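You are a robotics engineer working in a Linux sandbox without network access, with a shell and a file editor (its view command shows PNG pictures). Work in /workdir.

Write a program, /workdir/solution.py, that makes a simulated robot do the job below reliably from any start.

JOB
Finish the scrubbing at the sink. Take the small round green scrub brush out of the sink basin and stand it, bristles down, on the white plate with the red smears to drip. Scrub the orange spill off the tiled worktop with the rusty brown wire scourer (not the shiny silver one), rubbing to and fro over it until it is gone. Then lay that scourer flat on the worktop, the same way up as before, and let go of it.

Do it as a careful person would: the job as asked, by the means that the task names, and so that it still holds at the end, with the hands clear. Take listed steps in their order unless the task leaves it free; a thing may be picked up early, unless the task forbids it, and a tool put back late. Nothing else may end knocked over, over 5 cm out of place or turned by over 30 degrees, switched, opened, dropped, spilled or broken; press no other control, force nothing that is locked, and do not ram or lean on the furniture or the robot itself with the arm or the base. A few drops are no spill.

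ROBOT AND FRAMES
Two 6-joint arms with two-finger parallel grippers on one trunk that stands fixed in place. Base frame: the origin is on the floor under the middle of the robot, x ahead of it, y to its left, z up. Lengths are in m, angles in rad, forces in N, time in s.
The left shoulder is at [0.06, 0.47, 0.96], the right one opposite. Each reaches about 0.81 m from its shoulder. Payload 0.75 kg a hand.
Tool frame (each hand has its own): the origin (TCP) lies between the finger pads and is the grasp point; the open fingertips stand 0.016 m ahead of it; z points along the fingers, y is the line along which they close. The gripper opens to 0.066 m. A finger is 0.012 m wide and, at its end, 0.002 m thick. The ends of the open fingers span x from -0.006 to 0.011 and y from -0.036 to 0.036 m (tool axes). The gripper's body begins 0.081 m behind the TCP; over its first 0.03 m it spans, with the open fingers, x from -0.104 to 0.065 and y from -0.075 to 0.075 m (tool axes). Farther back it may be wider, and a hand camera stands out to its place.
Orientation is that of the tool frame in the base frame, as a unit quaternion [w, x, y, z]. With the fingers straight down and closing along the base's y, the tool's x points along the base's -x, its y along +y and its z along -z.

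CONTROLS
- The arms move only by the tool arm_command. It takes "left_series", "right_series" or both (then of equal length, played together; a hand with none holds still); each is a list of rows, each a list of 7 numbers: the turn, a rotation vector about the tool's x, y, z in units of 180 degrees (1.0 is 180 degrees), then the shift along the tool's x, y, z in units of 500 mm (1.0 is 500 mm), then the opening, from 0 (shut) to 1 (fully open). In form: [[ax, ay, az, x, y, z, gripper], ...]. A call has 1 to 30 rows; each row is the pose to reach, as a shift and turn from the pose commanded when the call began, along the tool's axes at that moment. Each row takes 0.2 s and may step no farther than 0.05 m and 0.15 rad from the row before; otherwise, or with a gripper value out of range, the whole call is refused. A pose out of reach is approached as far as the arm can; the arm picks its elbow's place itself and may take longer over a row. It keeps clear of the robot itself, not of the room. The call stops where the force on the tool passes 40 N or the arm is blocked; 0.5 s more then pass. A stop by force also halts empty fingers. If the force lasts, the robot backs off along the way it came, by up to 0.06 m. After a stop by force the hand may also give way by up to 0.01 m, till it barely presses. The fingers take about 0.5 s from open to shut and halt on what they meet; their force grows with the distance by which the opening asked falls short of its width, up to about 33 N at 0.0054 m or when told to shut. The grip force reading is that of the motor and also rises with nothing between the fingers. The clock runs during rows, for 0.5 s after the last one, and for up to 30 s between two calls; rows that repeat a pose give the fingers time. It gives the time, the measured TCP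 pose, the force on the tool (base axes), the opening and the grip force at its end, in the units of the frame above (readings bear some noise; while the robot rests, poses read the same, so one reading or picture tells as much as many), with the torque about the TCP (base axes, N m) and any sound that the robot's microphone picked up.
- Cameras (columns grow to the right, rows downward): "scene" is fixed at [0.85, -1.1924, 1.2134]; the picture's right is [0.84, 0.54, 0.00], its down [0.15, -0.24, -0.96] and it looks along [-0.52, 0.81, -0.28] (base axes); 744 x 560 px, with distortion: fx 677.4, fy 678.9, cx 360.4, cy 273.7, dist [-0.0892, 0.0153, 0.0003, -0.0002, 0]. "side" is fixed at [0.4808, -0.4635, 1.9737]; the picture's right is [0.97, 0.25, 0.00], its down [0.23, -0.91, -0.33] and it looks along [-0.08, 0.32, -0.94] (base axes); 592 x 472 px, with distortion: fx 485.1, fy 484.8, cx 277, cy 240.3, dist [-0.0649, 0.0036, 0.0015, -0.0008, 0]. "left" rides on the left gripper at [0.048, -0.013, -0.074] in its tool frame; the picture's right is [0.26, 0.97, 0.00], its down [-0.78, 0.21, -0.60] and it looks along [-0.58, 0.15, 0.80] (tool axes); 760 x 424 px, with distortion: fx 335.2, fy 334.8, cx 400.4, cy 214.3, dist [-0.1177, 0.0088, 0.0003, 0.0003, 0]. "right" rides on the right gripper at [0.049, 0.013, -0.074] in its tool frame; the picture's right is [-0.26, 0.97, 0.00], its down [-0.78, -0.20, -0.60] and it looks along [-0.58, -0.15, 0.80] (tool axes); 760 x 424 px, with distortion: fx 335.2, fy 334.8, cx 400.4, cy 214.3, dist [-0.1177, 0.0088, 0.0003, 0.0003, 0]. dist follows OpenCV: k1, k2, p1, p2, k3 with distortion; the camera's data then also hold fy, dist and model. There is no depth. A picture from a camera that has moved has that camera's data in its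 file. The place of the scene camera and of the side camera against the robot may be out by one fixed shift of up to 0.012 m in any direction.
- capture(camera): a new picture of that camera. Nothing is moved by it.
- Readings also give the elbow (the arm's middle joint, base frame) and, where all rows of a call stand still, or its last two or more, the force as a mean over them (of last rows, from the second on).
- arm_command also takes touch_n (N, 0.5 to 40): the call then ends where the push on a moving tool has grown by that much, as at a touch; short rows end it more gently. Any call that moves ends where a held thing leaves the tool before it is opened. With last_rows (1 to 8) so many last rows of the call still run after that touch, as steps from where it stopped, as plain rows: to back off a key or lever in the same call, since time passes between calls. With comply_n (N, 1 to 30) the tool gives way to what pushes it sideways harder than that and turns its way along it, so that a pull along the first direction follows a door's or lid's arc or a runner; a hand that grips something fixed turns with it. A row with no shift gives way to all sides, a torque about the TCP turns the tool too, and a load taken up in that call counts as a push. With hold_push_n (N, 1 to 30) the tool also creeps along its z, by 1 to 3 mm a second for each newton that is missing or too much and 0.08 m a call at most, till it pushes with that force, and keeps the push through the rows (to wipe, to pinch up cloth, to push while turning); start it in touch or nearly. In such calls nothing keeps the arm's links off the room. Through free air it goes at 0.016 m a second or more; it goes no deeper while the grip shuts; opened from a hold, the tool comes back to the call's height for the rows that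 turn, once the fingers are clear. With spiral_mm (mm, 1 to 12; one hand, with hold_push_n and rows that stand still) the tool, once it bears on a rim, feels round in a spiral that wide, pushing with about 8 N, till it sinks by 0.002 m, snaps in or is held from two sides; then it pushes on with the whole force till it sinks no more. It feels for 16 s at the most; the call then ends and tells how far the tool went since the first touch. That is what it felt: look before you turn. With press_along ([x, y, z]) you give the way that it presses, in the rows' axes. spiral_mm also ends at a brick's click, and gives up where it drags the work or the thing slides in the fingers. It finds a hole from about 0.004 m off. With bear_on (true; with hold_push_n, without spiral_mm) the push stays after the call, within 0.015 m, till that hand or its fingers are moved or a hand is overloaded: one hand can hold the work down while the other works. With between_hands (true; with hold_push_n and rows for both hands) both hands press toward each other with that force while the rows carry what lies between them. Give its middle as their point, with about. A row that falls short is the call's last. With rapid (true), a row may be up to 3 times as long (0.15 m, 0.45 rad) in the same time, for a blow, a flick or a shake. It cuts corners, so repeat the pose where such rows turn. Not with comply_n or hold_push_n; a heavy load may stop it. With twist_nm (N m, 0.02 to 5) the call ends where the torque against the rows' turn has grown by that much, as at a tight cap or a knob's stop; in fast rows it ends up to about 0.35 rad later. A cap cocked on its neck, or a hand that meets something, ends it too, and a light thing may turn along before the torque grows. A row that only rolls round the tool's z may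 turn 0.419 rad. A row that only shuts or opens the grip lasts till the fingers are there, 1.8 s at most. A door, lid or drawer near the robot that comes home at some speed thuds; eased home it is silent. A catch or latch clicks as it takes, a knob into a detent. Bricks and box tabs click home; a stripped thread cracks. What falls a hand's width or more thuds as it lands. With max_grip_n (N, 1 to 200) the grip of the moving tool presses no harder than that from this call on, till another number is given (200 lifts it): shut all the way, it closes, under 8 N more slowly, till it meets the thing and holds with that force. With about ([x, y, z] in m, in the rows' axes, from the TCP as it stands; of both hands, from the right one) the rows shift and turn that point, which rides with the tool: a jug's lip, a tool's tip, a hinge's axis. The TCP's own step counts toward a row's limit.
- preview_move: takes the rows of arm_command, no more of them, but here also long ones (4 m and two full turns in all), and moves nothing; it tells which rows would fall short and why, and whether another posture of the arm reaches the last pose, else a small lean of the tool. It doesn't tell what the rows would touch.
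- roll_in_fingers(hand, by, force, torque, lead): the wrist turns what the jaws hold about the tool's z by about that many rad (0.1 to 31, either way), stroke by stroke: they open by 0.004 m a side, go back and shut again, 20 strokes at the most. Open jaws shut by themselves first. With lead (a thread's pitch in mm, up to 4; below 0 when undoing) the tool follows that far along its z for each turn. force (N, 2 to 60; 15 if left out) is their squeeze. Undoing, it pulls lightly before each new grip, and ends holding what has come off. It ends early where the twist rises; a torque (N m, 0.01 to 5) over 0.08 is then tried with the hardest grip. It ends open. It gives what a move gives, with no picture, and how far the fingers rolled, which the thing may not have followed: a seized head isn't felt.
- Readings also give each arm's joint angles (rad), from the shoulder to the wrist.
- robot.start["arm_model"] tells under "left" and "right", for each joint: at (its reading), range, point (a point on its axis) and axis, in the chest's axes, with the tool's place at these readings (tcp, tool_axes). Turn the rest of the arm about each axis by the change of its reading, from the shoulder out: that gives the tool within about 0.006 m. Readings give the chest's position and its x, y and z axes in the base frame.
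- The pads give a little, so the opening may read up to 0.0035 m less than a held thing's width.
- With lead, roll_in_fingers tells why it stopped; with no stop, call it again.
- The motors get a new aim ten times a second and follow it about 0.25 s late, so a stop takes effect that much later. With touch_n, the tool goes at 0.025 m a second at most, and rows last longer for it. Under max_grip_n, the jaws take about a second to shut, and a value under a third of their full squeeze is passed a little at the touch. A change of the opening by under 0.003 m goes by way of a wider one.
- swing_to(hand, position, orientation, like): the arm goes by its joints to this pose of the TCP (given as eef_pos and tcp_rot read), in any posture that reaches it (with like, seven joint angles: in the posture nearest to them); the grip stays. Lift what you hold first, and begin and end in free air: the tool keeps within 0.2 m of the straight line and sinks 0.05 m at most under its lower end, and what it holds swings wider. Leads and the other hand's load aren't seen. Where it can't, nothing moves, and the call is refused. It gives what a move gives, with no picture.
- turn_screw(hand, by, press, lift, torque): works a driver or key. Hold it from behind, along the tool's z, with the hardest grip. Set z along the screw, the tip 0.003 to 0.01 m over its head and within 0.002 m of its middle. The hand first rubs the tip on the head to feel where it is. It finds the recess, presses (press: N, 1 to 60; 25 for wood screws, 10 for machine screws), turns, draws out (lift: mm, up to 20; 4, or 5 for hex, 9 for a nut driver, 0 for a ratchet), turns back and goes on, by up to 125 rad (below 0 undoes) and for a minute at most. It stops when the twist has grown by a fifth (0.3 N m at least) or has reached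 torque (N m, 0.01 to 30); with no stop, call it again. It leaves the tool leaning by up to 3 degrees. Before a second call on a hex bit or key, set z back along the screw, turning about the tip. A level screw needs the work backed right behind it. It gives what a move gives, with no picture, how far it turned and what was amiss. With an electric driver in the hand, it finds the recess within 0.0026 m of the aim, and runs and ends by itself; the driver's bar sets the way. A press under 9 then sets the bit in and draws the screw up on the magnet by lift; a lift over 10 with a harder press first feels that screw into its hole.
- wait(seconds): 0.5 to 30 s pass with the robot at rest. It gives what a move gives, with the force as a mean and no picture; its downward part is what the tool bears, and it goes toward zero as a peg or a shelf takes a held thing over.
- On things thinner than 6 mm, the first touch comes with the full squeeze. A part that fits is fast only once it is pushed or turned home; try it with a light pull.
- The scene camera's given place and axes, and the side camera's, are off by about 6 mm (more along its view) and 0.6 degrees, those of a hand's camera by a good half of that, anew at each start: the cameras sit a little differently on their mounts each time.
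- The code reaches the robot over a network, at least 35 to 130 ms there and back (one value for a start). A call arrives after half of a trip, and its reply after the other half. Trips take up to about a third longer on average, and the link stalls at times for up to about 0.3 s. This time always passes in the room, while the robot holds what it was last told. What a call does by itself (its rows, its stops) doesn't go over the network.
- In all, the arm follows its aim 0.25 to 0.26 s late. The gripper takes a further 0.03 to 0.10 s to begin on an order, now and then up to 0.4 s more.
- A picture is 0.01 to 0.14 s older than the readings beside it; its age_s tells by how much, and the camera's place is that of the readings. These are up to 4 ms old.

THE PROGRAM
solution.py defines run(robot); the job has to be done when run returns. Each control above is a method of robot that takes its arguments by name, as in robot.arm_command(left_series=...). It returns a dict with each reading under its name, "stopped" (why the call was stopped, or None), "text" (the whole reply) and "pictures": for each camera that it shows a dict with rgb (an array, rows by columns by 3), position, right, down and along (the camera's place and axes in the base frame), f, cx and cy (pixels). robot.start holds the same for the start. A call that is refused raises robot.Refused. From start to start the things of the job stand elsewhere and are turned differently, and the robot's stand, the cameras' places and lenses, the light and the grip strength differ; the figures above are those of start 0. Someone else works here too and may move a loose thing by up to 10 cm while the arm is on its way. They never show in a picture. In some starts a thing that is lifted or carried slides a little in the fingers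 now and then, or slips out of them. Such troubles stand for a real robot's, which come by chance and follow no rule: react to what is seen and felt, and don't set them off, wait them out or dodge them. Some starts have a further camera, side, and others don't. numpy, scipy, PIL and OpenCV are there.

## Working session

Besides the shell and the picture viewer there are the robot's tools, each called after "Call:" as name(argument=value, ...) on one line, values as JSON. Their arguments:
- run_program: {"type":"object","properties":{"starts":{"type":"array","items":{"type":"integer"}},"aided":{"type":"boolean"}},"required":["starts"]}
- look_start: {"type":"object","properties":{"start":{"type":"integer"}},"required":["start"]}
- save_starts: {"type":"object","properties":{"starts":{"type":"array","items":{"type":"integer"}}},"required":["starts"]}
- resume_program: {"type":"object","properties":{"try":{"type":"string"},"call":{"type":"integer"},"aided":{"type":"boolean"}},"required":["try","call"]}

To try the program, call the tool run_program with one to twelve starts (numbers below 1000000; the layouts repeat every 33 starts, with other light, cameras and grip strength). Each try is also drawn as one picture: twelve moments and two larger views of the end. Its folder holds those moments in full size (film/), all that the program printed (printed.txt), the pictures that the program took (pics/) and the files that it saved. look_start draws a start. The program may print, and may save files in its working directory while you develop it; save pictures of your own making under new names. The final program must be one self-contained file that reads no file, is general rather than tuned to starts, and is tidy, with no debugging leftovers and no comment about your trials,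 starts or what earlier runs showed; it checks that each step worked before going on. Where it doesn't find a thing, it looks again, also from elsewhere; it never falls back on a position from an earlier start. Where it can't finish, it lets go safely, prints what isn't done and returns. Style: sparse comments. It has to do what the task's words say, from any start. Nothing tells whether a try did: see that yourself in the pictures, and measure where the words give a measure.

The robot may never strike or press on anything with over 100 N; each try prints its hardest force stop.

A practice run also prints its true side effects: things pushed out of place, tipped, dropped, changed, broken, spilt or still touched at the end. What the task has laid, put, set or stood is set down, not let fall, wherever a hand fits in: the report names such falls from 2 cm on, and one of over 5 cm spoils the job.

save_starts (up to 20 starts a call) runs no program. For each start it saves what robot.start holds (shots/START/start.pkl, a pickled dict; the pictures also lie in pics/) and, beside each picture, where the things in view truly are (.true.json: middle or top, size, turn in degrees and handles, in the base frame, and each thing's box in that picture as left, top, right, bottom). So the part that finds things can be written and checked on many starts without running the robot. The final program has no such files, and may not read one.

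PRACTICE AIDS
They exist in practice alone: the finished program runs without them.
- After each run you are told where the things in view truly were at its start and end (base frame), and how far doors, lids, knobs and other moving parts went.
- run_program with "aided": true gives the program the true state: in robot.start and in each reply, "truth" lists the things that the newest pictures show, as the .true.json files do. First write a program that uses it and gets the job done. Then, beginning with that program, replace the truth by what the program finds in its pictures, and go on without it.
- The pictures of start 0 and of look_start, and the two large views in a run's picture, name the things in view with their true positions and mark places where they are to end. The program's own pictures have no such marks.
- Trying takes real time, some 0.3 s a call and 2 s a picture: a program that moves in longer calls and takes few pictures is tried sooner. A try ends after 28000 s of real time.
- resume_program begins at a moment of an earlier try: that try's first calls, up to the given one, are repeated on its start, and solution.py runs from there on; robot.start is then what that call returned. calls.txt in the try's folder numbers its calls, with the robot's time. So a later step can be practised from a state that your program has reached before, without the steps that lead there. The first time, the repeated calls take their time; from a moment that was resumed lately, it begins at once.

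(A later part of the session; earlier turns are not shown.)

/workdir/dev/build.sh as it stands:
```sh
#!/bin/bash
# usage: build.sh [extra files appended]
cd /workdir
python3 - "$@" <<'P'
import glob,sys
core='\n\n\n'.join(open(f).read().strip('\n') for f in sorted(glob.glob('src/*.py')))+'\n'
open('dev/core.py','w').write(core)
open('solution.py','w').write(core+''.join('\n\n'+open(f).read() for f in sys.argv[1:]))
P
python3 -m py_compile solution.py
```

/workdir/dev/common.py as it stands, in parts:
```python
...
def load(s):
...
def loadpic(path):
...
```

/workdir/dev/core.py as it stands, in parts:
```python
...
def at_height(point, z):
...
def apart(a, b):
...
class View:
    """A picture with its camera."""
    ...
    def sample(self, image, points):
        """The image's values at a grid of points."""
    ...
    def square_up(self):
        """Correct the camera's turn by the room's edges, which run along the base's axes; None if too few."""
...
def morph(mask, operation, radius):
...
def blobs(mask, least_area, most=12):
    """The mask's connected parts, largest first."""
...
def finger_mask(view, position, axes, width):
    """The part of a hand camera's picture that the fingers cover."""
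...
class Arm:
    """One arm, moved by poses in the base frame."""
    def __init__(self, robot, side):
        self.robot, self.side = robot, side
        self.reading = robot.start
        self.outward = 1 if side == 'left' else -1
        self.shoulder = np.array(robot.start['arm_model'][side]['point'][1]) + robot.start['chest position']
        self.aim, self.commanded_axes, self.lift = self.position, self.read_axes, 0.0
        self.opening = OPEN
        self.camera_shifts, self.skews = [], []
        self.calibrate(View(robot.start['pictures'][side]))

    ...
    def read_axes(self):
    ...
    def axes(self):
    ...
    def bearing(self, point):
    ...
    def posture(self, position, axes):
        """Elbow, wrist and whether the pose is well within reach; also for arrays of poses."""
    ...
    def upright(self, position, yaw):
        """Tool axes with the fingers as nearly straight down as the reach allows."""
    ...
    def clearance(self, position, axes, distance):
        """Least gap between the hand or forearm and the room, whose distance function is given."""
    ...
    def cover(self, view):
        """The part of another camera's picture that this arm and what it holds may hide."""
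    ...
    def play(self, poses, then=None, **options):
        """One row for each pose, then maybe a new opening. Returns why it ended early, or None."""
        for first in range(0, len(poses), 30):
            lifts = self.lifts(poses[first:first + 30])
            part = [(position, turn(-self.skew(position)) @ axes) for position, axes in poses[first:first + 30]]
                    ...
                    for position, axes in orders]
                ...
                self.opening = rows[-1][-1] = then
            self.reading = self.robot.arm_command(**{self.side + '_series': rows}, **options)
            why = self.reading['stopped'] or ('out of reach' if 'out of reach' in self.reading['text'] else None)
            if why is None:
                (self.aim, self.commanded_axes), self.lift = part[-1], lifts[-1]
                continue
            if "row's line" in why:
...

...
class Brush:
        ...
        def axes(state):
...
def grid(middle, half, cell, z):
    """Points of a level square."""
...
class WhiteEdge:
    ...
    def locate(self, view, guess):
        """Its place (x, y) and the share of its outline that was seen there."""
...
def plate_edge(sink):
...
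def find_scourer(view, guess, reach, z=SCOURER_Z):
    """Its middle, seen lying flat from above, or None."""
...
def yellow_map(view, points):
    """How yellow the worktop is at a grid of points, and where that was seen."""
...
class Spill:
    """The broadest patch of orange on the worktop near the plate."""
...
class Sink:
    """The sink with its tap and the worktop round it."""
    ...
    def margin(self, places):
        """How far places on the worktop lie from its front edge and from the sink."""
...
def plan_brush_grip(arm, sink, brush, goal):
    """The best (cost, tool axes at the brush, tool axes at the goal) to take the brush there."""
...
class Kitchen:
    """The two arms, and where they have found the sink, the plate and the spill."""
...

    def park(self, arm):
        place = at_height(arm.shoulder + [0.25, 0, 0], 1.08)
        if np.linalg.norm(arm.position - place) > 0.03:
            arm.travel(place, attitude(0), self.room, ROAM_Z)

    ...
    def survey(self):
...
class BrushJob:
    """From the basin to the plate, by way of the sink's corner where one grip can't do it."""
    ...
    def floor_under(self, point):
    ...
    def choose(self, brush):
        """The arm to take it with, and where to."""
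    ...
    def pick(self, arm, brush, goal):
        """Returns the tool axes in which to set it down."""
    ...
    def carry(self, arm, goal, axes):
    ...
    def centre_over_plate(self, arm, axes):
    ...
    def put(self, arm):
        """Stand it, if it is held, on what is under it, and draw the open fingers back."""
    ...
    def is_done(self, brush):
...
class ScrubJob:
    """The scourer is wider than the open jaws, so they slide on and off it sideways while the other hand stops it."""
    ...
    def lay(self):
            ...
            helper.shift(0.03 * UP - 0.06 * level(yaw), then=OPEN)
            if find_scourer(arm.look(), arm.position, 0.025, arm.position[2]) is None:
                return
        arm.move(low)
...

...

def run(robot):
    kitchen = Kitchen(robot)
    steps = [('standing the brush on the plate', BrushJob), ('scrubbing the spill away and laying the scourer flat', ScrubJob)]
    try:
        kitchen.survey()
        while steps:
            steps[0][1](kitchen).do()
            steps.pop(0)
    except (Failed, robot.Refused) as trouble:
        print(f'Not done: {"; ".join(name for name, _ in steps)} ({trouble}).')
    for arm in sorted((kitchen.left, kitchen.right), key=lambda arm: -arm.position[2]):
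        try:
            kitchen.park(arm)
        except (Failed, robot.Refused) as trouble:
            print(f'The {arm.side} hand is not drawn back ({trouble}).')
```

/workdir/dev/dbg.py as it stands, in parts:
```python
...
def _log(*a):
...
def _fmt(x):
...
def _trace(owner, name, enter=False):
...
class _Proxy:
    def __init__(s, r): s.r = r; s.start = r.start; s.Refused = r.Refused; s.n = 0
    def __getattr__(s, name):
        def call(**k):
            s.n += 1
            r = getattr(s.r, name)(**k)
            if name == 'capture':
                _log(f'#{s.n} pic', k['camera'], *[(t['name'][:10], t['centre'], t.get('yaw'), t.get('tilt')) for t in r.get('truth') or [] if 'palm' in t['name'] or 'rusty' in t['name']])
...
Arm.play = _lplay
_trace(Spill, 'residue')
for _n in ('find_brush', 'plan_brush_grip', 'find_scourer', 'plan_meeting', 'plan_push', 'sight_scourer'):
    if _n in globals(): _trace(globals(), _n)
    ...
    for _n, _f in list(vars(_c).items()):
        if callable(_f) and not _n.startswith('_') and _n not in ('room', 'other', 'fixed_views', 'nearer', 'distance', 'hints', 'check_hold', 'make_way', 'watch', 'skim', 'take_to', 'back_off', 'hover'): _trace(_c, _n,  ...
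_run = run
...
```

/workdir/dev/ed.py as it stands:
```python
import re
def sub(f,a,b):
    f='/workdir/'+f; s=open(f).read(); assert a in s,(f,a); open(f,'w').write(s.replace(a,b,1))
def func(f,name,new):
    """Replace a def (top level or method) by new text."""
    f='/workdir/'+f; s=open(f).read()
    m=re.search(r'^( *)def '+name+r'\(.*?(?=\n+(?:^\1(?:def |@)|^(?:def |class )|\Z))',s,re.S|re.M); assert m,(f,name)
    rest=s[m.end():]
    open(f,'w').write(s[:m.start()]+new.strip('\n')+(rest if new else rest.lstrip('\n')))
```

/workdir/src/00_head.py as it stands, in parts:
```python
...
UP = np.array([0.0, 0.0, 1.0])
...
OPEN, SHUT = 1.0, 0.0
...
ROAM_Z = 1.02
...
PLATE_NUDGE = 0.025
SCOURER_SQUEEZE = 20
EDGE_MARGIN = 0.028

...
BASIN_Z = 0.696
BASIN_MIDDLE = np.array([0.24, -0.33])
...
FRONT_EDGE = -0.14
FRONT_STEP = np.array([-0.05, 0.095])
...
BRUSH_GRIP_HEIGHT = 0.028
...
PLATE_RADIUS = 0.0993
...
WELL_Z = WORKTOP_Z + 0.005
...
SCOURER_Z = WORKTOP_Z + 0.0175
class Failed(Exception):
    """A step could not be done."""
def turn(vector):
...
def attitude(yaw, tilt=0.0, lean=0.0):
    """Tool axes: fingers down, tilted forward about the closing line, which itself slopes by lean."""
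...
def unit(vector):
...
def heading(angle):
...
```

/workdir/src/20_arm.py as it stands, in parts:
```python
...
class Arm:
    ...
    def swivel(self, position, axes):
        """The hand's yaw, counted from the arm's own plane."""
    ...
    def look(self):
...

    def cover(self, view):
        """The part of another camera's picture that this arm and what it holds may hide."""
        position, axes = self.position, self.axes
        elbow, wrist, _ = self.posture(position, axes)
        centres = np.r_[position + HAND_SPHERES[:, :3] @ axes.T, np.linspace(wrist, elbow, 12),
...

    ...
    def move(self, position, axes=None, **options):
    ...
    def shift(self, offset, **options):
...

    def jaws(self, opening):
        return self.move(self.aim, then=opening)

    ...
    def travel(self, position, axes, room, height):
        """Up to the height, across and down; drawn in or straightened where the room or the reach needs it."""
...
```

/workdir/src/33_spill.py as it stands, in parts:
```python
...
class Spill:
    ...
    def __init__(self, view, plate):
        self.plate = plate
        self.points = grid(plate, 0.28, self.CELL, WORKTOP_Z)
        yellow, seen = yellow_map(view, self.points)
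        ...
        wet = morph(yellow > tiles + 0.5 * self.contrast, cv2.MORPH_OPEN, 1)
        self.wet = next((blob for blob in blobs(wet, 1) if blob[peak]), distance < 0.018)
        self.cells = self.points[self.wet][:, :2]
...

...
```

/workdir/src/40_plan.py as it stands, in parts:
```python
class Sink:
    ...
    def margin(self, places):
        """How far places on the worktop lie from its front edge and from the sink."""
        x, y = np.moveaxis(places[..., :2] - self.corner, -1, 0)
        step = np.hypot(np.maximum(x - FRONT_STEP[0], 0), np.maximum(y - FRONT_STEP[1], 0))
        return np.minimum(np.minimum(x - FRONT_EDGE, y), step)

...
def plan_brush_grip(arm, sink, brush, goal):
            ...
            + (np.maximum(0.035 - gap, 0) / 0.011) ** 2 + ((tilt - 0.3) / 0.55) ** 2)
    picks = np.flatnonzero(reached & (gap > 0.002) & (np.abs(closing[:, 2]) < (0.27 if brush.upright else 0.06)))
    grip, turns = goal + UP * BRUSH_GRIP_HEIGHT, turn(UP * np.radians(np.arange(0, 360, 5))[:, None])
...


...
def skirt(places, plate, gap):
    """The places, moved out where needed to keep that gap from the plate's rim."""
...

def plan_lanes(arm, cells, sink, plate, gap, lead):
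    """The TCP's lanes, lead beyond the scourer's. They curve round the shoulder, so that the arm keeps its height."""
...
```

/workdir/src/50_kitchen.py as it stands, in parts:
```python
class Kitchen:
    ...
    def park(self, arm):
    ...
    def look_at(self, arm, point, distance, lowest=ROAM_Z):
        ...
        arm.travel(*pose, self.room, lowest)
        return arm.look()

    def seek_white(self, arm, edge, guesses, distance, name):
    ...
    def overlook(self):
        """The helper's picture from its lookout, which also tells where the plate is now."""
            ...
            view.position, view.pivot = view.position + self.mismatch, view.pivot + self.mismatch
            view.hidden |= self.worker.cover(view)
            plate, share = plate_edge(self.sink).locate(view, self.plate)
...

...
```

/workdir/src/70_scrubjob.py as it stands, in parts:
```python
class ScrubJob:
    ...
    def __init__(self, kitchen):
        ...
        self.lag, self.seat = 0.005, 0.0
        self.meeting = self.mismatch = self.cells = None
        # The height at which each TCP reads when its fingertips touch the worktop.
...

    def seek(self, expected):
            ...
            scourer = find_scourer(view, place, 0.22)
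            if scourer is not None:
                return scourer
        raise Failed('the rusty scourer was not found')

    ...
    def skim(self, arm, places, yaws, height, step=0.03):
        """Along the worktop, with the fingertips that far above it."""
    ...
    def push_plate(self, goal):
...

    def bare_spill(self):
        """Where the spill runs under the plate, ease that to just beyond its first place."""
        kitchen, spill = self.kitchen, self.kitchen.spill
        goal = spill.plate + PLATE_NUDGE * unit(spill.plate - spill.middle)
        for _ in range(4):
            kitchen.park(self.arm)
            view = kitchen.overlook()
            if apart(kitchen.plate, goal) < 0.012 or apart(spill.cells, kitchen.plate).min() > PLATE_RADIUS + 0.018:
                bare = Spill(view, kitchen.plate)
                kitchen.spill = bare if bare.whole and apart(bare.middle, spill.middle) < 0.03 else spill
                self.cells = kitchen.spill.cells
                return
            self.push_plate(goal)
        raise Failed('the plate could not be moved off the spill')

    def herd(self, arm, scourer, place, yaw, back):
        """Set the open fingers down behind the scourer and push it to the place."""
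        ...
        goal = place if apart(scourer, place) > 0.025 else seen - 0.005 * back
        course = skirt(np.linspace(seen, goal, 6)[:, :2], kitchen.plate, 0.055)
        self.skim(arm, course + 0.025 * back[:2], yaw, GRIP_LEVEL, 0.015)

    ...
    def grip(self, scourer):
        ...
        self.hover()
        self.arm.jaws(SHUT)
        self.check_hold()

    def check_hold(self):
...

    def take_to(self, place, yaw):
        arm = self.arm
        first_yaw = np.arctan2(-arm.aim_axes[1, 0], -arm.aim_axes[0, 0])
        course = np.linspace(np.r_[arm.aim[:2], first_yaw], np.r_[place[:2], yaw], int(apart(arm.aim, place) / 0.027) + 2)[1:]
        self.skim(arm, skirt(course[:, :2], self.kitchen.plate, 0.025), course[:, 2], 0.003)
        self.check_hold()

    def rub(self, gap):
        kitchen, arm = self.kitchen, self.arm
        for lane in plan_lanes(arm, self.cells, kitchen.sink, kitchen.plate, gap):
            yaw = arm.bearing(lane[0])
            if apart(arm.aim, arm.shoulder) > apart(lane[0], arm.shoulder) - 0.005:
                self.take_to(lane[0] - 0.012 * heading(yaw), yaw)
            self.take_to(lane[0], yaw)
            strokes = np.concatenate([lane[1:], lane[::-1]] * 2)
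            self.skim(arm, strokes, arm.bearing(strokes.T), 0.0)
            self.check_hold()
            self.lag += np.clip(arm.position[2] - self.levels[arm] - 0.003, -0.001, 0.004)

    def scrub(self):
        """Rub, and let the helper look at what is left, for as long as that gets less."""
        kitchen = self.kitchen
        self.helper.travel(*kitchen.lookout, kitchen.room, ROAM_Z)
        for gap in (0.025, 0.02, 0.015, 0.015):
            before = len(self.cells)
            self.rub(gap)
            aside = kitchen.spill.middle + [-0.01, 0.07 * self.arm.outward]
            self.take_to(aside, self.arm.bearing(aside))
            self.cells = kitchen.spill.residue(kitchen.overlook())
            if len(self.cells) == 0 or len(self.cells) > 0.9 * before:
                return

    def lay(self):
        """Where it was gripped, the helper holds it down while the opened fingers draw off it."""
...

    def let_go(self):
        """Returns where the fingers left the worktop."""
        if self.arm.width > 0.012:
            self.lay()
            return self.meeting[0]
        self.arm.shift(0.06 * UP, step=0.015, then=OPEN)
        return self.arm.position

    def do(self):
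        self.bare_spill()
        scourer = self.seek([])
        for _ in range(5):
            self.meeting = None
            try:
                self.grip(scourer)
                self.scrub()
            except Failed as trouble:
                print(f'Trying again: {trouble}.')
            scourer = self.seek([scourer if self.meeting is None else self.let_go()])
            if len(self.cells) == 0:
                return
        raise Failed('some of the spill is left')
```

View /workdir/dev/m1.jpg

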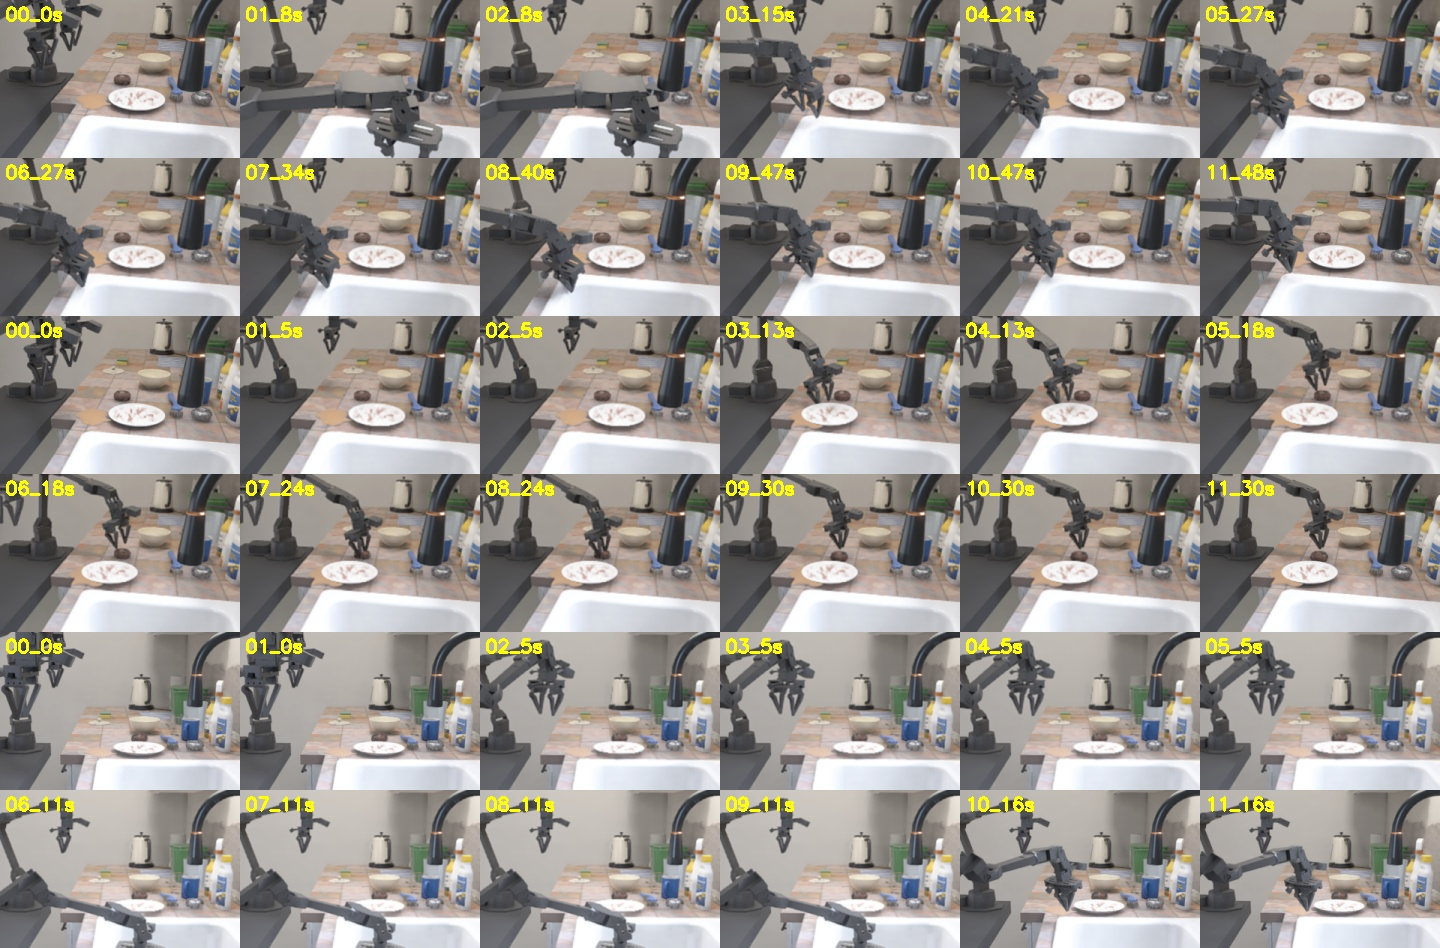

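```bash
cd /workdir/dev; python3 - <<'P'
from common import *
from core import *
class R: pass
for s,f,side,plate in ((0,'033_start110/pics/034_left.png','right',[.578,-.07]),(10,sorted(glob.glob('../runs/033_start109/pics/*right.png'))[5][8:],'left',[.577,.172])):
    r=R(); r.start=load(s)[0]; arm=Arm(r,side); helper=Arm(r,'left' if side=='right' else 'right')
    p=loadpic('../runs/'+f); v=View(p)
    # helper pose from the camera
    p0=r.start['pictures'][helper.side]; A0=np.array([p0['right'],p0['down'],p0['along']]); axes=v.axes.T@A0@helper.read_axes
    pos=v.position-axes@helper.read_axes.T@(np.array(p0['position'])-helper.position)
    v.hidden|=finger_mask(v,pos,axes,0.066); v.pivot=pos; v.slack=.04; v.square_up()
    sp=Spill(v,np.array(plate)); print(f,sp.middle,len(sp.cells),sp.cells.min(0)-sp.middle,sp.cells.max(0)-sp.middle)
    sink=Sink(sp.middle+[-0.005,-0.145]); h=v.hidden.copy(); arm.skews=[]
    ys=np.arange(-0.1,0.16,0.02); print('      ',' '.join('%5.2f'%y for y in ys))
    for dx in np.arange(-0.11,0.06,0.02):
        row=[]
        for dy in ys:
            a=at_height(sp.middle+[dx,dy],0.923)
            if sink.margin(a)<0.028 or a[1]<sink.corner[1]+.05 or apart(a,plate)<.135: row.append('    .'); continue
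            q=Rotation.from_matrix(arm.upright(a,arm.bearing(a))).as_quat()
            arm.reading={side+'_eef_pos':a,side+'_tcp_rot':np.roll(q,1)}
            v.hidden=h|arm.cover(v); row.append('%5d'%(~yellow_map(v,sp.points)[1][sp.wet]).sum())
        print('%6.2f'%dx,' '.join(row))
P
```

```text
033_start110/pics/034_left.png [ 0.39237147 -0.08491782] 3042 [-0.06237147 -0.07508218] [0.06362853 0.07091782]
       -0.10 -0.08 -0.06 -0.04 -0.02  0.00  0.02  0.04  0.06  0.08  0.10  0.12  0.14
 -0.11     .     .     .     .     0    21   397   807  1044  1253  1386  1559  1611
 -0.09     .     .     .     .   202   760  1334  2024  2545  2729  2733  2782  2771
 -0.07     .     .     .     .   789  1396  2062  2703  3042  3042  3042  3042  3042
 -0.05     .     .     .     .  1220  1841  2411  2878  3042  3042  3042  3042  3042
 -0.03     .     .     .     .  1604  2173  2658  2949  3042  3042  3042  3042  3042
 -0.01     .   619  1012  1406  1944  2451  2954  3042  3042  3042  3042  3042  3042
  0.01     .   693  1092  1512  1917  2380  2751  2990  3042  3042  3042  3042  3042
  0.03     .   645  1023  1320  1684  1996  2275  2478  2690  2960  3042  3042  3042
  0.05     .   486   713   929  1170  1416  1611  1821  2120  2476  2791  3042  2934
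033_start109/pics/032_right.png [0.3958396  0.16396107] 2980 [-0.0628396  -0.07396107] [0.0671604  0.07003893]
       -0.10 -0.08 -0.06 -0.04 -0.02  0.00  0.02  0.04  0.06  0.08  0.10  0.12  0.14
 -0.11     .     .     .     .  2020  1215   433     1     0     0     0     0     0
 -0.09     .     .     .     .  2015  1349   650   194    30     0     0     0     0
 -0.07     .     .     .     .  1967  1413   892   611   325    92     0     0     0
 -0.05     .     .     .     .  2105  1642  1343   999   671   330    84     0     0
 -0.03     .     .     .     .  2496  2145  1795  1380   920   533   224    34     0
 -0.01     .  2980  2959  2940  2780  2472  2100  1553  1115   699   326    89     0
  0.01     .  2509  2527  2536  2550  2252  1900  1510  1089   704   353    70     0
  0.03     .  1574  1699  1821  1792  1722  1410  1169   840   526   262    42     0
  0.05     .   674   871  1027     .     .     .     .   568   343   142    12     0
```

```bash
cd /workdir/dev; cat > /tmp/p.py <<'P'
from ed import *
sub('src/40_plan.py', '''"""How far places on the worktop lie from its front edge and from the sink."""''', '''"""How far places on the worktop lie from its front edge and from a strip along the sink."""''')
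sub('src/40_plan.py', "np.minimum(x - FRONT_EDGE, y), step)", "np.minimum(x - FRONT_EDGE, y - 0.025), step)")
func('src/40_plan.py', 'skirt', '''def skirt(places, centre, radius):
    """The places, moved out of the circle where needed."""
    return centre + unit(places - centre) * np.maximum(apart(places, centre), radius)[..., None]
''')
func('src/40_plan.py', 'plan_lanes', '''def plan_lanes(arm, cells, sink, plates, gap, lead):
    """The TCP's lanes, lead beyond the scourer's. They curve round the shoulder, so that the arm keeps its height."""
    radii, angles = apart(cells, arm.shoulder), arm.bearing(cells.T)
    inset = min(0.008, np.ptp(radii) / 2 - 0.015)
    for radius in np.linspace(radii.min() + inset, radii.max() - inset, max(int(np.ptp(radii) / 0.024) + 2, 3)):
        lane = angles[np.abs(radii - radius) < 0.018]
        if len(lane):
            middle, half = (lane.min() + lane.max()) / 2, max(np.ptp(lane) / 2, 0.035 / radius)
            spokes = heading(middle + np.linspace(half, -half, 60) * np.sign(middle - arm.bearing(plates[0])))
            arc = arm.shoulder[:2] + (radius + lead) * spokes
            gaps = apart(arc - lead * spokes, np.array(plates)[:, None]).min(0) - PLATE_RADIUS
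            arc = arc[(sink.margin(arc) > EDGE_MARGIN) & (gaps > gap)]
            if len(arc) > 5:
                arc = max(np.split(arc, 1 + np.flatnonzero(apart(arc[1:], arc[:-1]) > 0.01)), key=len)
                yield arc[np.linspace(0, len(arc) - 1, int(apart(arc[0], arc[-1]) / 0.027) + 2).astype(int)]


def plan_aside(arm, view, points, sink, plate):
    """A safe place on the worktop where the arm hides the fewest of the points from the view."""
    def cost(place):
        cover = arm.cover(view, place, attitude(arm.bearing(place)))
        return view.sample(morph(cover, cv2.MORPH_DILATE, 8), points[None]).mean() + 0.1 * apart(place, arm.position)

    places = grid(plate - [0.27, 0], 0.14, 0.02, SCOURER_Z).reshape(-1, 3)
    return min(places[(sink.margin(places) > 0.038) & (apart(places, plate) > PLATE_RADIUS + 0.05)], key=cost)
''')
sub('src/20_arm.py', '''    def cover(self, view):
        """The part of another camera's picture that this arm and what it holds may hide."""
        position, axes = self.position, self.axes
''', '''    def cover(self, view, position, axes):
        """The part of another camera's picture that this arm and what it holds may hide."""
''')
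sub('src/50_kitchen.py', "self.worker.cover(view)", "self.worker.cover(view, self.worker.position, self.worker.axes)")
s=open('/workdir/src/33_spill.py').read()
s=s[:s.index("        self.wet = next(")]+'''        self.dirty = next((blob for blob in blobs(wet, 1) if blob[peak]), distance < 0.018)
        self.extent = morph(self.dirty, cv2.MORPH_DILATE, 0.012 / self.CELL)
        self.middle = self.cells.mean(0)
        self.found = self.contrast > 0.08
        self.whole = seen[morph(self.dirty, cv2.MORPH_DILATE, 2)].all()

    @property
    def cells(self):
        return self.points[self.dirty][:, :2]

    def review(self, view, plate):
        """Keep as dirty what is still orange, if paler, or is hidden. Returns what was in sight."""
        yellow, seen = yellow_map(view, self.points)
        tiles = np.median(np.r_[0, yellow[seen & self.surround]])
        wet = morph(yellow > tiles + 0.28 * self.contrast, cv2.MORPH_OPEN, 1)
        seen &= apart(self.points, plate) > PLATE_RADIUS
        self.dirty = np.where(seen, wet & self.extent, self.dirty)
        return seen
'''
open('/workdir/src/33_spill.py','w').write(s)
f='src/70_scrubjob.py'
sub(f, "self.meeting = self.mismatch = self.cells = None", "self.meeting = self.mismatch = None\n        self.plate_goal = kitchen.first_plate + PLATE_NUDGE * unit(kitchen.first_plate - kitchen.spill.middle)")
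sub(f, "            if scourer is not None:\n                return scourer", "            if scourer is not None and apart(scourer, kitchen.plate) > PLATE_RADIUS:\n                return scourer")
func(f, 'bare_spill', '''    def bare_spill(self):
        """Where the spill runs under the plate, ease that to just beyond its first place."""
        kitchen, spill = self.kitchen, self.kitchen.spill
        for _ in range(4):
            kitchen.park(self.arm)
            view = kitchen.overlook()
            if (apart(kitchen.plate, self.plate_goal) < 0.012
                    or apart(spill.cells, kitchen.plate).min() > PLATE_RADIUS + 0.018):
                bare = Spill(view, kitchen.plate)
                if bare.whole and apart(bare.middle, spill.middle) < 0.05 and len(bare.cells) > 1.1 * len(spill.cells):
                    kitchen.spill = bare
                spill.review(view, kitchen.plate)
                return
            self.push_plate(self.plate_goal)
        raise Failed('the plate could not be moved off the spill')
''')
P
PYTHONPATH=. python3 /tmp/p.py
```

```text
(no output)
```

```bash
cd /workdir/dev; cat > /tmp/p.py <<'P'
from ed import *
f='src/70_scrubjob.py'
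sub(f, "\n        self.plate_goal = kitchen.first_plate + PLATE_NUDGE * unit(kitchen.first_plate - kitchen.spill.middle)", "")
sub('src/33_spill.py', "        self.plate = plate\n", "")
sub('src/33_spill.py', "        self.middle = self.cells.mean(0)\n", "        self.middle, self.size = self.cells.mean(0), self.dirty.sum()\n        self.plate_goal = plate + PLATE_NUDGE * unit(plate - self.middle)\n")
func(f, 'bare_spill', '''    def bare_spill(self):
        """Where the spill runs under the plate, ease that to just beyond its first place."""
        kitchen = self.kitchen
        for _ in range(9):
            kitchen.park(self.arm)
            view, spill = kitchen.overlook(), kitchen.spill
            short = apart(spill.plate_goal, spill.middle) - apart(kitchen.plate, spill.middle)
            if short > 0.01 and apart(spill.cells, kitchen.plate).min() < PLATE_RADIUS + 0.018:
                self.push_plate(spill.plate_goal)
                continue
            bare = Spill(view, kitchen.plate)
            if not bare.found or bare.size < 1.15 * spill.size or apart(bare.middle, spill.middle) > 0.05:
                spill.review(view, kitchen.plate)
                return
            kitchen.spill = bare
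        raise Failed('the plate could not be moved off the spill')
''')
sub(f, "kitchen.plate, 0.055)", "kitchen.plate, PLATE_RADIUS + 0.055)")
sub(f, "        self.arm.jaws(SHUT)\n", "        self.arm.jaws(SHUT, max_grip_n=SCOURER_SQUEEZE)\n")
sub('src/20_arm.py', '''    def jaws(self, opening):
        return self.move(self.aim, then=opening)''', '''    def jaws(self, opening, **options):
        return self.move(self.aim, then=opening, **options)''')
func(f, 'take_to', '''    def take_to(self, place, yaw):
        kitchen, arm = self.kitchen, self.arm
        first_yaw = arm.bearing(arm.aim) + arm.swivel(arm.aim, arm.aim_axes)
        count = int(apart(arm.aim, place) / 0.027) + 2
        course = skirt(np.linspace(arm.aim[:2], place[:2], count), kitchen.plate, PLATE_RADIUS + 0.025)
        course = skirt(course, kitchen.sink.corner + FRONT_STEP, EDGE_MARGIN)
        self.skim(arm, course[1:], np.linspace(first_yaw, yaw, count)[1:], 0.004)
''')
func(f, 'rub', '''    def rub(self, gap):
        kitchen, arm, spill = self.kitchen, self.arm, self.kitchen.spill
        plates = [kitchen.plate, spill.plate_goal]
        for lane in plan_lanes(arm, spill.cells, kitchen.sink, plates, gap, 0.01 + self.seat):
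            yaw = arm.bearing(lane[0])
            if apart(arm.aim, arm.shoulder) > apart(lane[0], arm.shoulder) - 0.005:
                self.take_to(lane[0] - 0.01 * heading(yaw), yaw)
            self.take_to(lane[0], yaw)
            self.check_hold()
            strokes = np.concatenate([lane[1:], lane[::-1]] * 2)
            self.skim(arm, strokes, arm.bearing(strokes.T), 0.0015)
            self.check_hold()
            self.lag += np.clip(arm.position[2] - self.levels[arm] - 0.003, -0.001, 0.004)

    def inspect(self, view):
        """The helper looks at what is left of the spill, with the worker now on this side of it and now on that."""
        kitchen, spill = self.kitchen, self.kitchen.spill
        unseen = spill.dirty
        for _ in range(3):
            aside = plan_aside(self.arm, view, spill.points[unseen], kitchen.sink, kitchen.plate)
            self.take_to(aside, self.arm.bearing(aside))
            self.check_hold()
            unseen = unseen & ~spill.review(kitchen.overlook(), kitchen.plate)
            if not unseen.any():
                return
''')
func(f, 'scrub', '''    def scrub(self):
        """Rub what is left, each time nearer the plate, for as long as it gets less."""
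        kitchen, spill = self.kitchen, self.kitchen.spill
        view = kitchen.look_out()
        for gap in (0.036, 0.03, 0.025, 0.02):
            before = spill.dirty.sum()
            self.rub(gap)
            self.inspect(view)
            if not spill.dirty.any() or spill.dirty.sum() > max(0.7 * before, 0.1 * spill.size):
                return
''')
sub(f, "            arm.look()\n", "")
func(f, 'let_go', '''    def let_go(self):
        """Returns where the fingers left the worktop."""
        arm = self.arm
        if arm.width > 0.004:
            self.lay()
            return self.meeting[0]
        arm.shift(0.06 * UP, step=0.015)
        arm.jaws(OPEN)
        return arm.position
''')
func(f, 'do', '''    def do(self):
        scourer = None
        for _ in range(5):
            self.bare_spill()
            scourer, self.meeting = self.seek([]) if scourer is None else scourer, None
            try:
                self.grip(scourer)
                self.scrub()
            except Failed as trouble:
                print(f'Trying again: {trouble}.')
            scourer = self.seek([scourer if self.meeting is None else self.let_go()])
            if not self.kitchen.spill.dirty.any():
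                return
        raise Failed('some of the spill is left')
''')
func('src/50_kitchen.py', 'overlook', '''    def look_out(self, rise=0.0):
        position, axes = self.lookout
        self.helper.travel(position - rise * axes[:, 2], axes, self.room, ROAM_Z)
        view = self.helper.look()
        view.position, view.pivot = view.position + self.mismatch, view.pivot + self.mismatch
        view.hidden |= self.worker.cover(view, self.worker.position, self.worker.axes)
        return view

    def overlook(self):
        """The helper's picture from its lookout, which also tells where the plate is now."""
        for rise in (0.0, 0.04):
            view = self.look_out(rise)
            plate, share = plate_edge(self.sink).locate(view, self.plate)
            if share > 0.25:
                self.plate = plate
                return view
        raise Failed('the plate is not in sight')
''')
sub('dev/dbg.py', "_trace(Spill, 'residue')", '''_rv = Spill.review
def _review(s, *a):
    r = _rv(s, *a); _log('   == residue', s.dirty.sum(), 'hidden', (s.dirty & ~r).sum(), _fmt(s.cells.mean(0) - s.middle) if s.dirty.any() else ''); return r
Spill.review = _review''')
sub('dev/dbg.py', "'sight_scourer'):", "'sight_scourer', 'plan_aside'):")
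sub('dev/dbg.py', "'back_off', 'hover')", "'back_off', 'hover', 'look_out')")
P
PYTHONPATH=. python3 /tmp/p.py; cd ..; dev/build.sh dev/dbg.py; python3 dev/flake.py; grep -h "== locate" runs/03[23]*/log.txt | awk '{print $NF}' | tr -d ')' | sort -n | head -24 | tr '\n' ' '
```

```text
undefined {}
unused []
long [408, 1210, 1439]
0.2 0.2167 0.2167 0.3 0.3 0.3333 0.3667 0.3833 0.3833 0.4 0.4 0.4 0.4167 0.4167 0.4167 0.4167 0.4167 0.4167 0.4167 0.4333 0.4333 0.4333 0.4333 0.4333 
```

```bash
cd /workdir/dev; cat > /tmp/p.py <<'P'
from ed import *
f='src/70_scrubjob.py'
func('src/50_kitchen.py', 'look_out', '''    def look_out(self, rise=0.0):
        """The helper's picture from its lookout, and whether it told where the plate is now."""
        position, axes = self.lookout
        self.helper.travel(position - rise * axes[:, 2], axes, self.room, ROAM_Z)
        view = self.helper.look()
        view.position, view.pivot = view.position + self.mismatch, view.pivot + self.mismatch
        view.hidden |= self.worker.cover(view, self.worker.position, self.worker.axes)
        plate, share = plate_edge(self.sink).locate(view, self.plate)
        if found := share > 0.25:
            self.plate = plate
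        return view, found
''')
func('src/50_kitchen.py', 'overlook', '''    def overlook(self):
        for rise in (0.0, 0.04):
            view, found = self.look_out(rise)
            if found:
                return view
        raise Failed('the plate is not in sight')
''')
sub(f, "spill.review(kitchen.overlook(), kitchen.plate)", "spill.review(kitchen.look_out()[0], kitchen.plate)")
sub(f, "view = kitchen.look_out()\n", "view, _ = kitchen.look_out()\n")
sub('src/33_spill.py', "morph(self.dirty, cv2.MORPH_DILATE, 2)", "morph(self.dirty, cv2.MORPH_DILATE, 3)")
sub(f, "        arm.jaws(OPEN)\n        aside,", "        arm.wedged = True\n        arm.jaws(OPEN)\n        aside,")
sub(f, "            if find_scourer(arm.look(), arm.position, 0.025, arm.position[2]) is None:\n", "            arm.wedged = find_scourer(arm.look(), arm.position, 0.025, arm.position[2]) is not None\n            if not arm.wedged:\n")
sub('src/20_arm.py', "        self.opening = OPEN\n", "        self.opening, self.wedged = OPEN, False\n")
sub('src/20_arm.py', "            self.reading = self.robot.arm_command(**{self.side + '_series': rows}, **options)\n", """            try:
                self.reading = self.robot.arm_command(**{self.side + '_series': rows}, **options)
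            except self.robot.Refused as refusal:
                raise Failed(f'a move of the {self.side} arm was refused: {refusal}') from refusal
""")
func(f, 'do', '''    def do(self):
        self.bare_spill()
        scourer = self.seek([])
        for _ in range(5):
            self.meeting = None
            try:
                self.grip(scourer)
                self.scrub()
            except Failed as trouble:
                print(f'Trying again: {trouble}.')
            scourer = self.seek([scourer if self.meeting is None else self.let_go()])
            if not self.kitchen.spill.dirty.any():
                return
            self.bare_spill()
        raise Failed('some of the spill is left')
''')
b='src/60_brushjob.py'
sub(b, "arm.jaws(SHUT)", "arm.jaws(SHUT, max_grip_n=FULL_SQUEEZE)")
sub('src/00_head.py', "SCOURER_SQUEEZE = 20\n", "SCOURER_SQUEEZE, FULL_SQUEEZE = 20, 200\n")
func(b, 'do', '''    def do(self, expected):
        for _ in range(11):
            brush = self.seek(expected)
            if self.is_done(brush):
                return
            arm, goal = self.choose(brush)
            try:
                axes = self.pick(arm, brush, goal)
                self.carry(arm, goal, axes)
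                if goal[2] == WELL_Z:
                    self.centre_over_plate(arm, axes)
            except Failed as trouble:
                print(f'Trying again: {trouble}.')
            last = arm.position if arm.opening == SHUT else brush.middle
            self.put(arm)
            expected = [at_height(last, self.floor_under(last) + BRUSH_GRIP_HEIGHT)]
        raise Failed('the brush would not stand on the plate')
''')
open('/workdir/src/90_run.py','w').write('''def run(robot):
    kitchen = Kitchen(robot)
    undone = 'standing the brush on the plate, scrubbing the spill away'
    try:
        kitchen.survey()
        BrushJob(kitchen).do([])
        undone = 'scrubbing the spill away and laying the scourer flat'
        ScrubJob(kitchen).do()
        undone = 'leaving the brush standing on the plate'
        BrushJob(kitchen).do([at_height(kitchen.plate, WELL_Z + BRUSH_GRIP_HEIGHT)])
    except Failed as trouble:
        print(f'Not done: {undone} ({trouble}).')
    for arm in sorted((kitchen.left, kitchen.right), key=lambda arm: -arm.position[2]):
        try:
            kitchen.park(arm)
        except Failed as trouble:
            print(f'Not done: drawing the {arm.side} hand back ({trouble}).')
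''')
sub('src/50_kitchen.py', "    def park(self, arm):\n", "    def park(self, arm):\n        if arm.wedged:\n            raise Failed('the open fingers would carry the scourer off')\n")
P
PYTHONPATH=. python3 /tmp/p.py; cd ..; dev/build.sh dev/dbg.py; python3 dev/flake.py; cd dev; cat > reach.py <<'P'
from common import *
import core
from core import *
class R: pass
class B: pass
r=R(); r.start=load(0)[0]; arm=Arm(r,'right'); arm.skews=[]
L={}
for s in range(33):
    d,T=load(s)
    if 'palm scrub brush' in T: L.setdefault(tuple(T['side plate']['centre'][:2]),[]).append(T['palm scrub brush']['centre'][:2])
for P,bs in L.items():
    sink=Sink(np.array(P)+[-0.16,-0.145]); print(P,bs)
    mid=sink.corner+BASIN_MIDDLE
    for x in np.arange(0.135,-0.14,-0.03):
        row=''
        for y in np.arange(0.22,-0.23,-0.04):
            n=0
            for yaw in (0,1.05,2.1):
                b=B(); b.middle=at_height(mid+[x,y],BASIN_Z+BRUSH_GRIP_HEIGHT); b.upright=True; b.yaw=yaw; b.axis=UP; b.axes=turn(UP*yaw)
                n+=np.isfinite(plan_brush_grip(arm,sink,b,sink.ledge)[0])
            row+=' '+'.12#'[n]
        print('%.3f'%(mid[0]+x),row)
P
time python3 reach.py
```

```text
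undefined {}
unused []
long [408, 1216]
(0.55, -0.08) [[0.68, -0.418], [0.7, -0.432], [0.558, -0.39], [0.692, -0.435], [0.605, -0.372], [0.643, -0.409], [0.509, -0.405], [0.592, -0.448], [0.539, -0.465], [0.621, -0.42], [0.52, -0.411], [0.549, -0.425], [0.577, -0.385], [0.671, -0.392], [0.649, -0.415]]
0.765  # # # # # # # # # . . .
0.735  # # # # # # # # # # # .
0.705  # # # # # # # # # # # #
0.675  # # # # # # # # # # # #
0.645  # # # # # # # # # # # #
0.615  # # # # # # # # # # # #
0.585  # # # # # # # # # # # #
0.555  # # # # # # # # # # # #
0.525  # # # # # # # # # # # #
0.495  # # # # # # # # # # # #
(0.55, 0.12) [[0.659, -0.24], [0.63, -0.262], [0.501, -0.174], [0.561, -0.23], [0.694, -0.185], [0.54, -0.185], [0.629, -0.222], [0.533, -0.184], [0.716, -0.213]]
0.765  . . . . # # # # # # # #
0.735  . . # # # # # # # # # #
0.705  . # # # # # # # # # # #
0.675  # # # # # # # # # # # #
0.645  # # # # # # # # # # # #
0.615  # # # # # # # # # # # #
0.585  # # # # # # # # # # # #
0.555  # # # # # # # # # # # #
0.525  # # # # # # # # # # # #
0.495  # # # # # # # # # # # #
(0.55, 0.22) [[0.526, -0.195], [0.553, -0.177], [0.512, -0.126]]
0.765  . . . . . . # # # # # #
0.735  . . . . . # # # # # # #
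0.705  . . . # # # # # # # # #
0.675  . . # # # # # # # # # #
0.645  . # # # # # # # # # # #
0.615  . # # # # # # # # # # #
0.585  # # # # # # # # # # # #
0.555  # # # # # # # # # # # #
0.525  # # # # # # # # # # # #
0.495  . # # # # # # # # # # #
(0.6, 0.17) [[0.57, -0.289], [0.598, -0.141], [0.617, -0.226]]
0.815  . . . . . . . . . . . .
0.785  . . . . . . . . . . . .
0.755  . . . . . . # # # # # #
0.725  . . . . # # # # # # # #
0.695  . . . # # # # # # # # #
0.665  . . # # # # # # # # # #
0.635  . . # # # # # # # # # #
0.605  . # # # # # # # # # # #
0.575  . # # # # # # # # # # #
0.545  . . # # # # # # # # # #
(0.55, 0.17) [[0.538, -0.183], [0.553, -0.161], [0.675, -0.209]]
0.765  . . . . . # # # # # # #
0.735  . . . # # # # # # # # #
0.705  . . # # # # # # # # # #
0.675  . # # # # # # # # # # #
0.645  # # # # # # # # # # # #
0.615  # # # # # # # # # # # #
0.585  # # # # # # # # # # # #
0.555  # # # # # # # # # # # #
0.525  # # # # # # # # # # # #
0.495  # # # # # # # # # # # #
real	3m29.128s
user	3m9.742s
sys	0m19.210s
```

```bash
cd /workdir/dev; cat > /tmp/r.py <<'P'
from common import *
from core import *
class R: pass
r=R(); r.start=load(8)[0]; arm=Arm(r,'right'); arm.skews=[]
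sink=Sink([0.39,-0.025])
for m in ([0.716,-0.213],[0.735,-0.22],[0.747,-0.223],[0.76,-0.22]):
  for short,up in ((0,0),(0.006,0.004)):
    out=[]
    for t in range(35,66,5):
        ax=attitude(arm.bearing(m),np.radians(t)); p=at_height(m,BASIN_Z+BRUSH_GRIP_HEIGHT+up)-short*ax[:,2]
        out.append('%d:%.3f/%4.1f'%(t,np.linalg.norm(arm.posture(p,ax)[1]-arm.shoulder),1000*arm.clearance(p,ax,sink.distance)))
    print(m,short,*out)
P
PYTHONPATH=. python3 /tmp/r.py
```

```text
Traceback (most recent call last):
  File "/tmp/r.py", line 1, in <module>
    from common import *
  File "/workdir/dev/common.py", line 1, in <module>
    import pickle, json, glob, sys, os, cv2
ModuleNotFoundError: No module named 'cv2'
```

```bash
cd /workdir/dev; cp /tmp/r.py r1.py; python3 r1.py
```

```text
[0.716, -0.213] 0 35:0.594/15.9 40:0.582/19.1 45:0.571/17.4 50:0.562/11.5 55:0.554/ 3.5 60:0.549/-3.9 65:0.545/-10.0
[0.716, -0.213] 0.006 35:0.590/26.4 40:0.577/28.1 45:0.566/23.7 50:0.556/16.3 55:0.548/ 7.6 60:0.542/-2.2 65:0.538/-11.0
[0.735, -0.22] 0 35:0.610/-18.9 40:0.597/ 4.9 45:0.586/11.3 50:0.577/ 7.4 55:0.569/ 1.3 60:0.563/-6.4 65:0.560/-12.7
[0.735, -0.22] 0.006 35:0.605/-1.8 40:0.592/18.0 45:0.581/18.9 50:0.571/15.0 55:0.563/ 8.8 60:0.557/ 0.7 65:0.553/-9.3
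[0.747, -0.223] 0 35:0.620/-18.1 40:0.607/-25.8 45:0.596/-1.0 50:0.587/ 1.7 55:0.579/ 0.0 60:0.573/-4.9 65:0.569/-12.6
[0.747, -0.223] 0.006 35:0.615/-13.1 40:0.602/ 1.5 45:0.591/11.6 50:0.581/11.5 55:0.573/ 5.7 60:0.567/-1.9 65:0.563/-9.2
[0.76, -0.22] 0 35:0.633/-16.3 40:0.620/-22.8 45:0.609/-30.0 50:0.600/-12.2 55:0.592/-11.6 60:0.586/-15.2 65:0.582/-18.4
[0.76, -0.22] 0.006 35:0.629/-10.8 40:0.616/-20.2 45:0.604/-11.0 50:0.594/-1.2 55:0.586/-1.6 60:0.580/-5.8 65:0.575/-13.0
```

```bash
cd /workdir/dev; python3 - <<'P'
from ed import *
sub('src/40_plan.py', "(gap > 0.002)", "(gap > -0.002)")
P
cd ..; dev/build.sh dev/dbg.py; cat runs/010_start1/calls.txt | head -20; cut -c1-100 runs/010_start1/log.txt | head
```

```text
1 2.6 s arm_command
2 5.3 s arm_command
3 5.4 s capture
4 7.5 s arm_command
5 7.6 s capture
6 9.7 s arm_command
7 12.8 s arm_command
8 13.7 s arm_command
9 15.6 s arm_command
10 15.7 s capture
11 16.8 s arm_command
12 17.6 s arm_command
13 18.4 s arm_command
14 18.5 s capture
15 19.4 s arm_command
16 19.5 s capture
17 20.7 s arm_command
18 21.7 s arm_command
19 21.9 s capture
20 23.1 s arm_command
>> park left
#1 l n10 t2.6 [0.3115, 0.4686, 1.0773] <y-0 t-1 l-1> lag [1.5, -1.4, -2.7] F [12.6, -0.4, 8.3] w 0.0
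>> watch right [0.385, 0.115]
#2 r n10 t5.3 [0.1978, -0.0869, 1.1433] <y60 t5 l-0> lag [2.4, 3.7, -7.1] F [7.2, 19.6, 11.0] w 0.06
#3 pic right ('palm scrub', [0.659, -0.24, 0.723], 67.0) ('worn rusty', [0.476, 0.303, 0.92], 50.0)
>> look_at left [0.476, 0.303, 0.92] 0.25
#4 l n7 t7.5 [0.4246, 0.3078, 1.0762] <y-21 t-5 l-0> lag [-2.9, 2.9, 2.0] F [-15.8, 6.7, -11.7] w 0.
#5 pic left ('palm scrub', [0.659, -0.24, 0.723], 67.0) ('worn rusty', [0.476, 0.303, 0.92], 50.0)
   == look_at View
   == find_scourer [0.4697, 0.2946, 0.9205]
```

```bash
cd /workdir/dev; python3 - <<'P'
from common import *
from ed import *
d=load(1)[0]; am={s:{'point':[list(map(float,p)) for p in d['arm_model'][s]['point'][:2]]} for s in ('left','right')}
print(am)
sub('dev/dbg.py', "    def __init__(s, r): s.r = r; s.start = r.start; s.Refused = r.Refused; s.n = 0\n", f'''    def __init__(s, r):
        s.r = r; s.start = dict(r.start); s.Refused = r.Refused; s.n = 0
        if s.start['time'] > 0:
            s.start.setdefault('arm_model', {am})
            s.start['pictures'] = {{c: r.capture(camera=c)['pictures'][c] for c in ('left', 'right', 'scene')}}
''')
P
cd ..; dev/build.sh dev/dbg.py; grep "^#\(9\|11\|12\|13\) " runs/010_start1/log.txt | cut -c1-140
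```

```text
{'left': {'point': [[0.06, 0.47, -0.048], [0.06, 0.47, 0.0]]}, 'right': {'point': [[0.06, -0.47, -0.0481], [0.06, -0.47, 0.0]]}}
#9 l n6 t15.6 [0.4547, 0.2993, 0.9865] <y-23 t14 l-0> lag [-3.5, -0.2, -2.6] F [-12.0, 4.6, -5.6] w 0.0659 0.1  
#11 l n2 t16.8 [0.466, 0.3043, 0.9723] <y-23 t14 l-0> lag [-3.6, 0.2, 1.8] F [-12.8, 3.3, -1.7] w 0.0659 0.1  
#12 l n1 t17.6 [0.4682, 0.3034, 0.9703] <y-23 t15 l-0> lag [-1.5, -0.3, 4.3] F [-6.3, 1.7, 2.8] w 0.0659 0.1  
#13 l n1 t18.4 [0.4685, 0.3038, 0.9694] <y-23 t15 l-0> lag [0.9, -0.3, 5.9] F [2.1, -1.8, 7.4] w 0.0659 0.1  
```

Call:
resume_program(try="010_start1", call=9, aided=true)

```text
start 1: the program ran to its end; ended at 1038 s after 750 calls; force stops 0; side effects: none; picture: runs/034_start1/film.png
truly, at the start (base frame, m): palm scrub brush middle [0.659, -0.24, 0.723], turned 67.0 degrees; side plate middle [0.55, 0.12, 0.913], turned -90.0 degrees; worn rusty scourer middle [0.476, 0.303, 0.92], turned 50.0 degrees; tiled worktop top [0.62, 0.77, 0.903], turned -90.0 degrees; dish brush middle [0.685, 0.275, 0.923], turned -86.0 degrees; top drawer middle [0.552, 0.32, 0.767], slid to 0.0 (shut 0.0, open 0.64)
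truly, at the end (base frame, m): palm scrub brush middle [0.529, 0.095, 0.936], turned 98.0 degrees; side plate middle [0.535, 0.099, 0.913], turned -85.0 degrees; worn rusty scourer middle [0.327, 0.123, 0.92]; tiled worktop top [0.62, 0.77, 0.903], turned -90.0 degrees; cereal bowl middle [0.6, 0.5, 0.937], turned -90.0 degrees; rubber sink stopper middle [0.37, 0.75, 0.917], turned -90.0 degrees; top drawer middle [0.552, 0.32, 0.767], slid to 0.0 (shut 0.0, open 0.64)
truly, parts that move: top drawer slides from 0 (shut) to 640 (open) mm: 0 at the start, 0 to 0 on the way, 0 at the end; second drawer slides from 0 (shut) to 640 (open) mm: 0 at the start, 0 to 0 on the way, 0 at the end; tap spout turns from 0 (shut) to 55 (open) degrees: 0 at the start, 0 to 0 on the way, 0 at the end; temperature knob turns from 0 (shut) to 80 (open) degrees: -0 at the start, -0 to -0 on the way, -0 at the end; tap lever turns from 0 (shut) to 28 (open) degrees: 0 at the start, 0 to 0 on the way, 0 at the end; dispenser neck turns from 0 (shut) to 60 (open) degrees: 0 at the start, 0 to 0 on the way, 0 at the end; soap pump slides from 0 (shut) to 13 (open) mm: -0 at the start, -0 to -0 on the way, -0 at the end; cream cleanser flip lid turns from 0 (shut) to 150 (open) degrees: -0 at the start, -0 to -0 on the way, -0 at the end
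real 2638 s; failures: []
```

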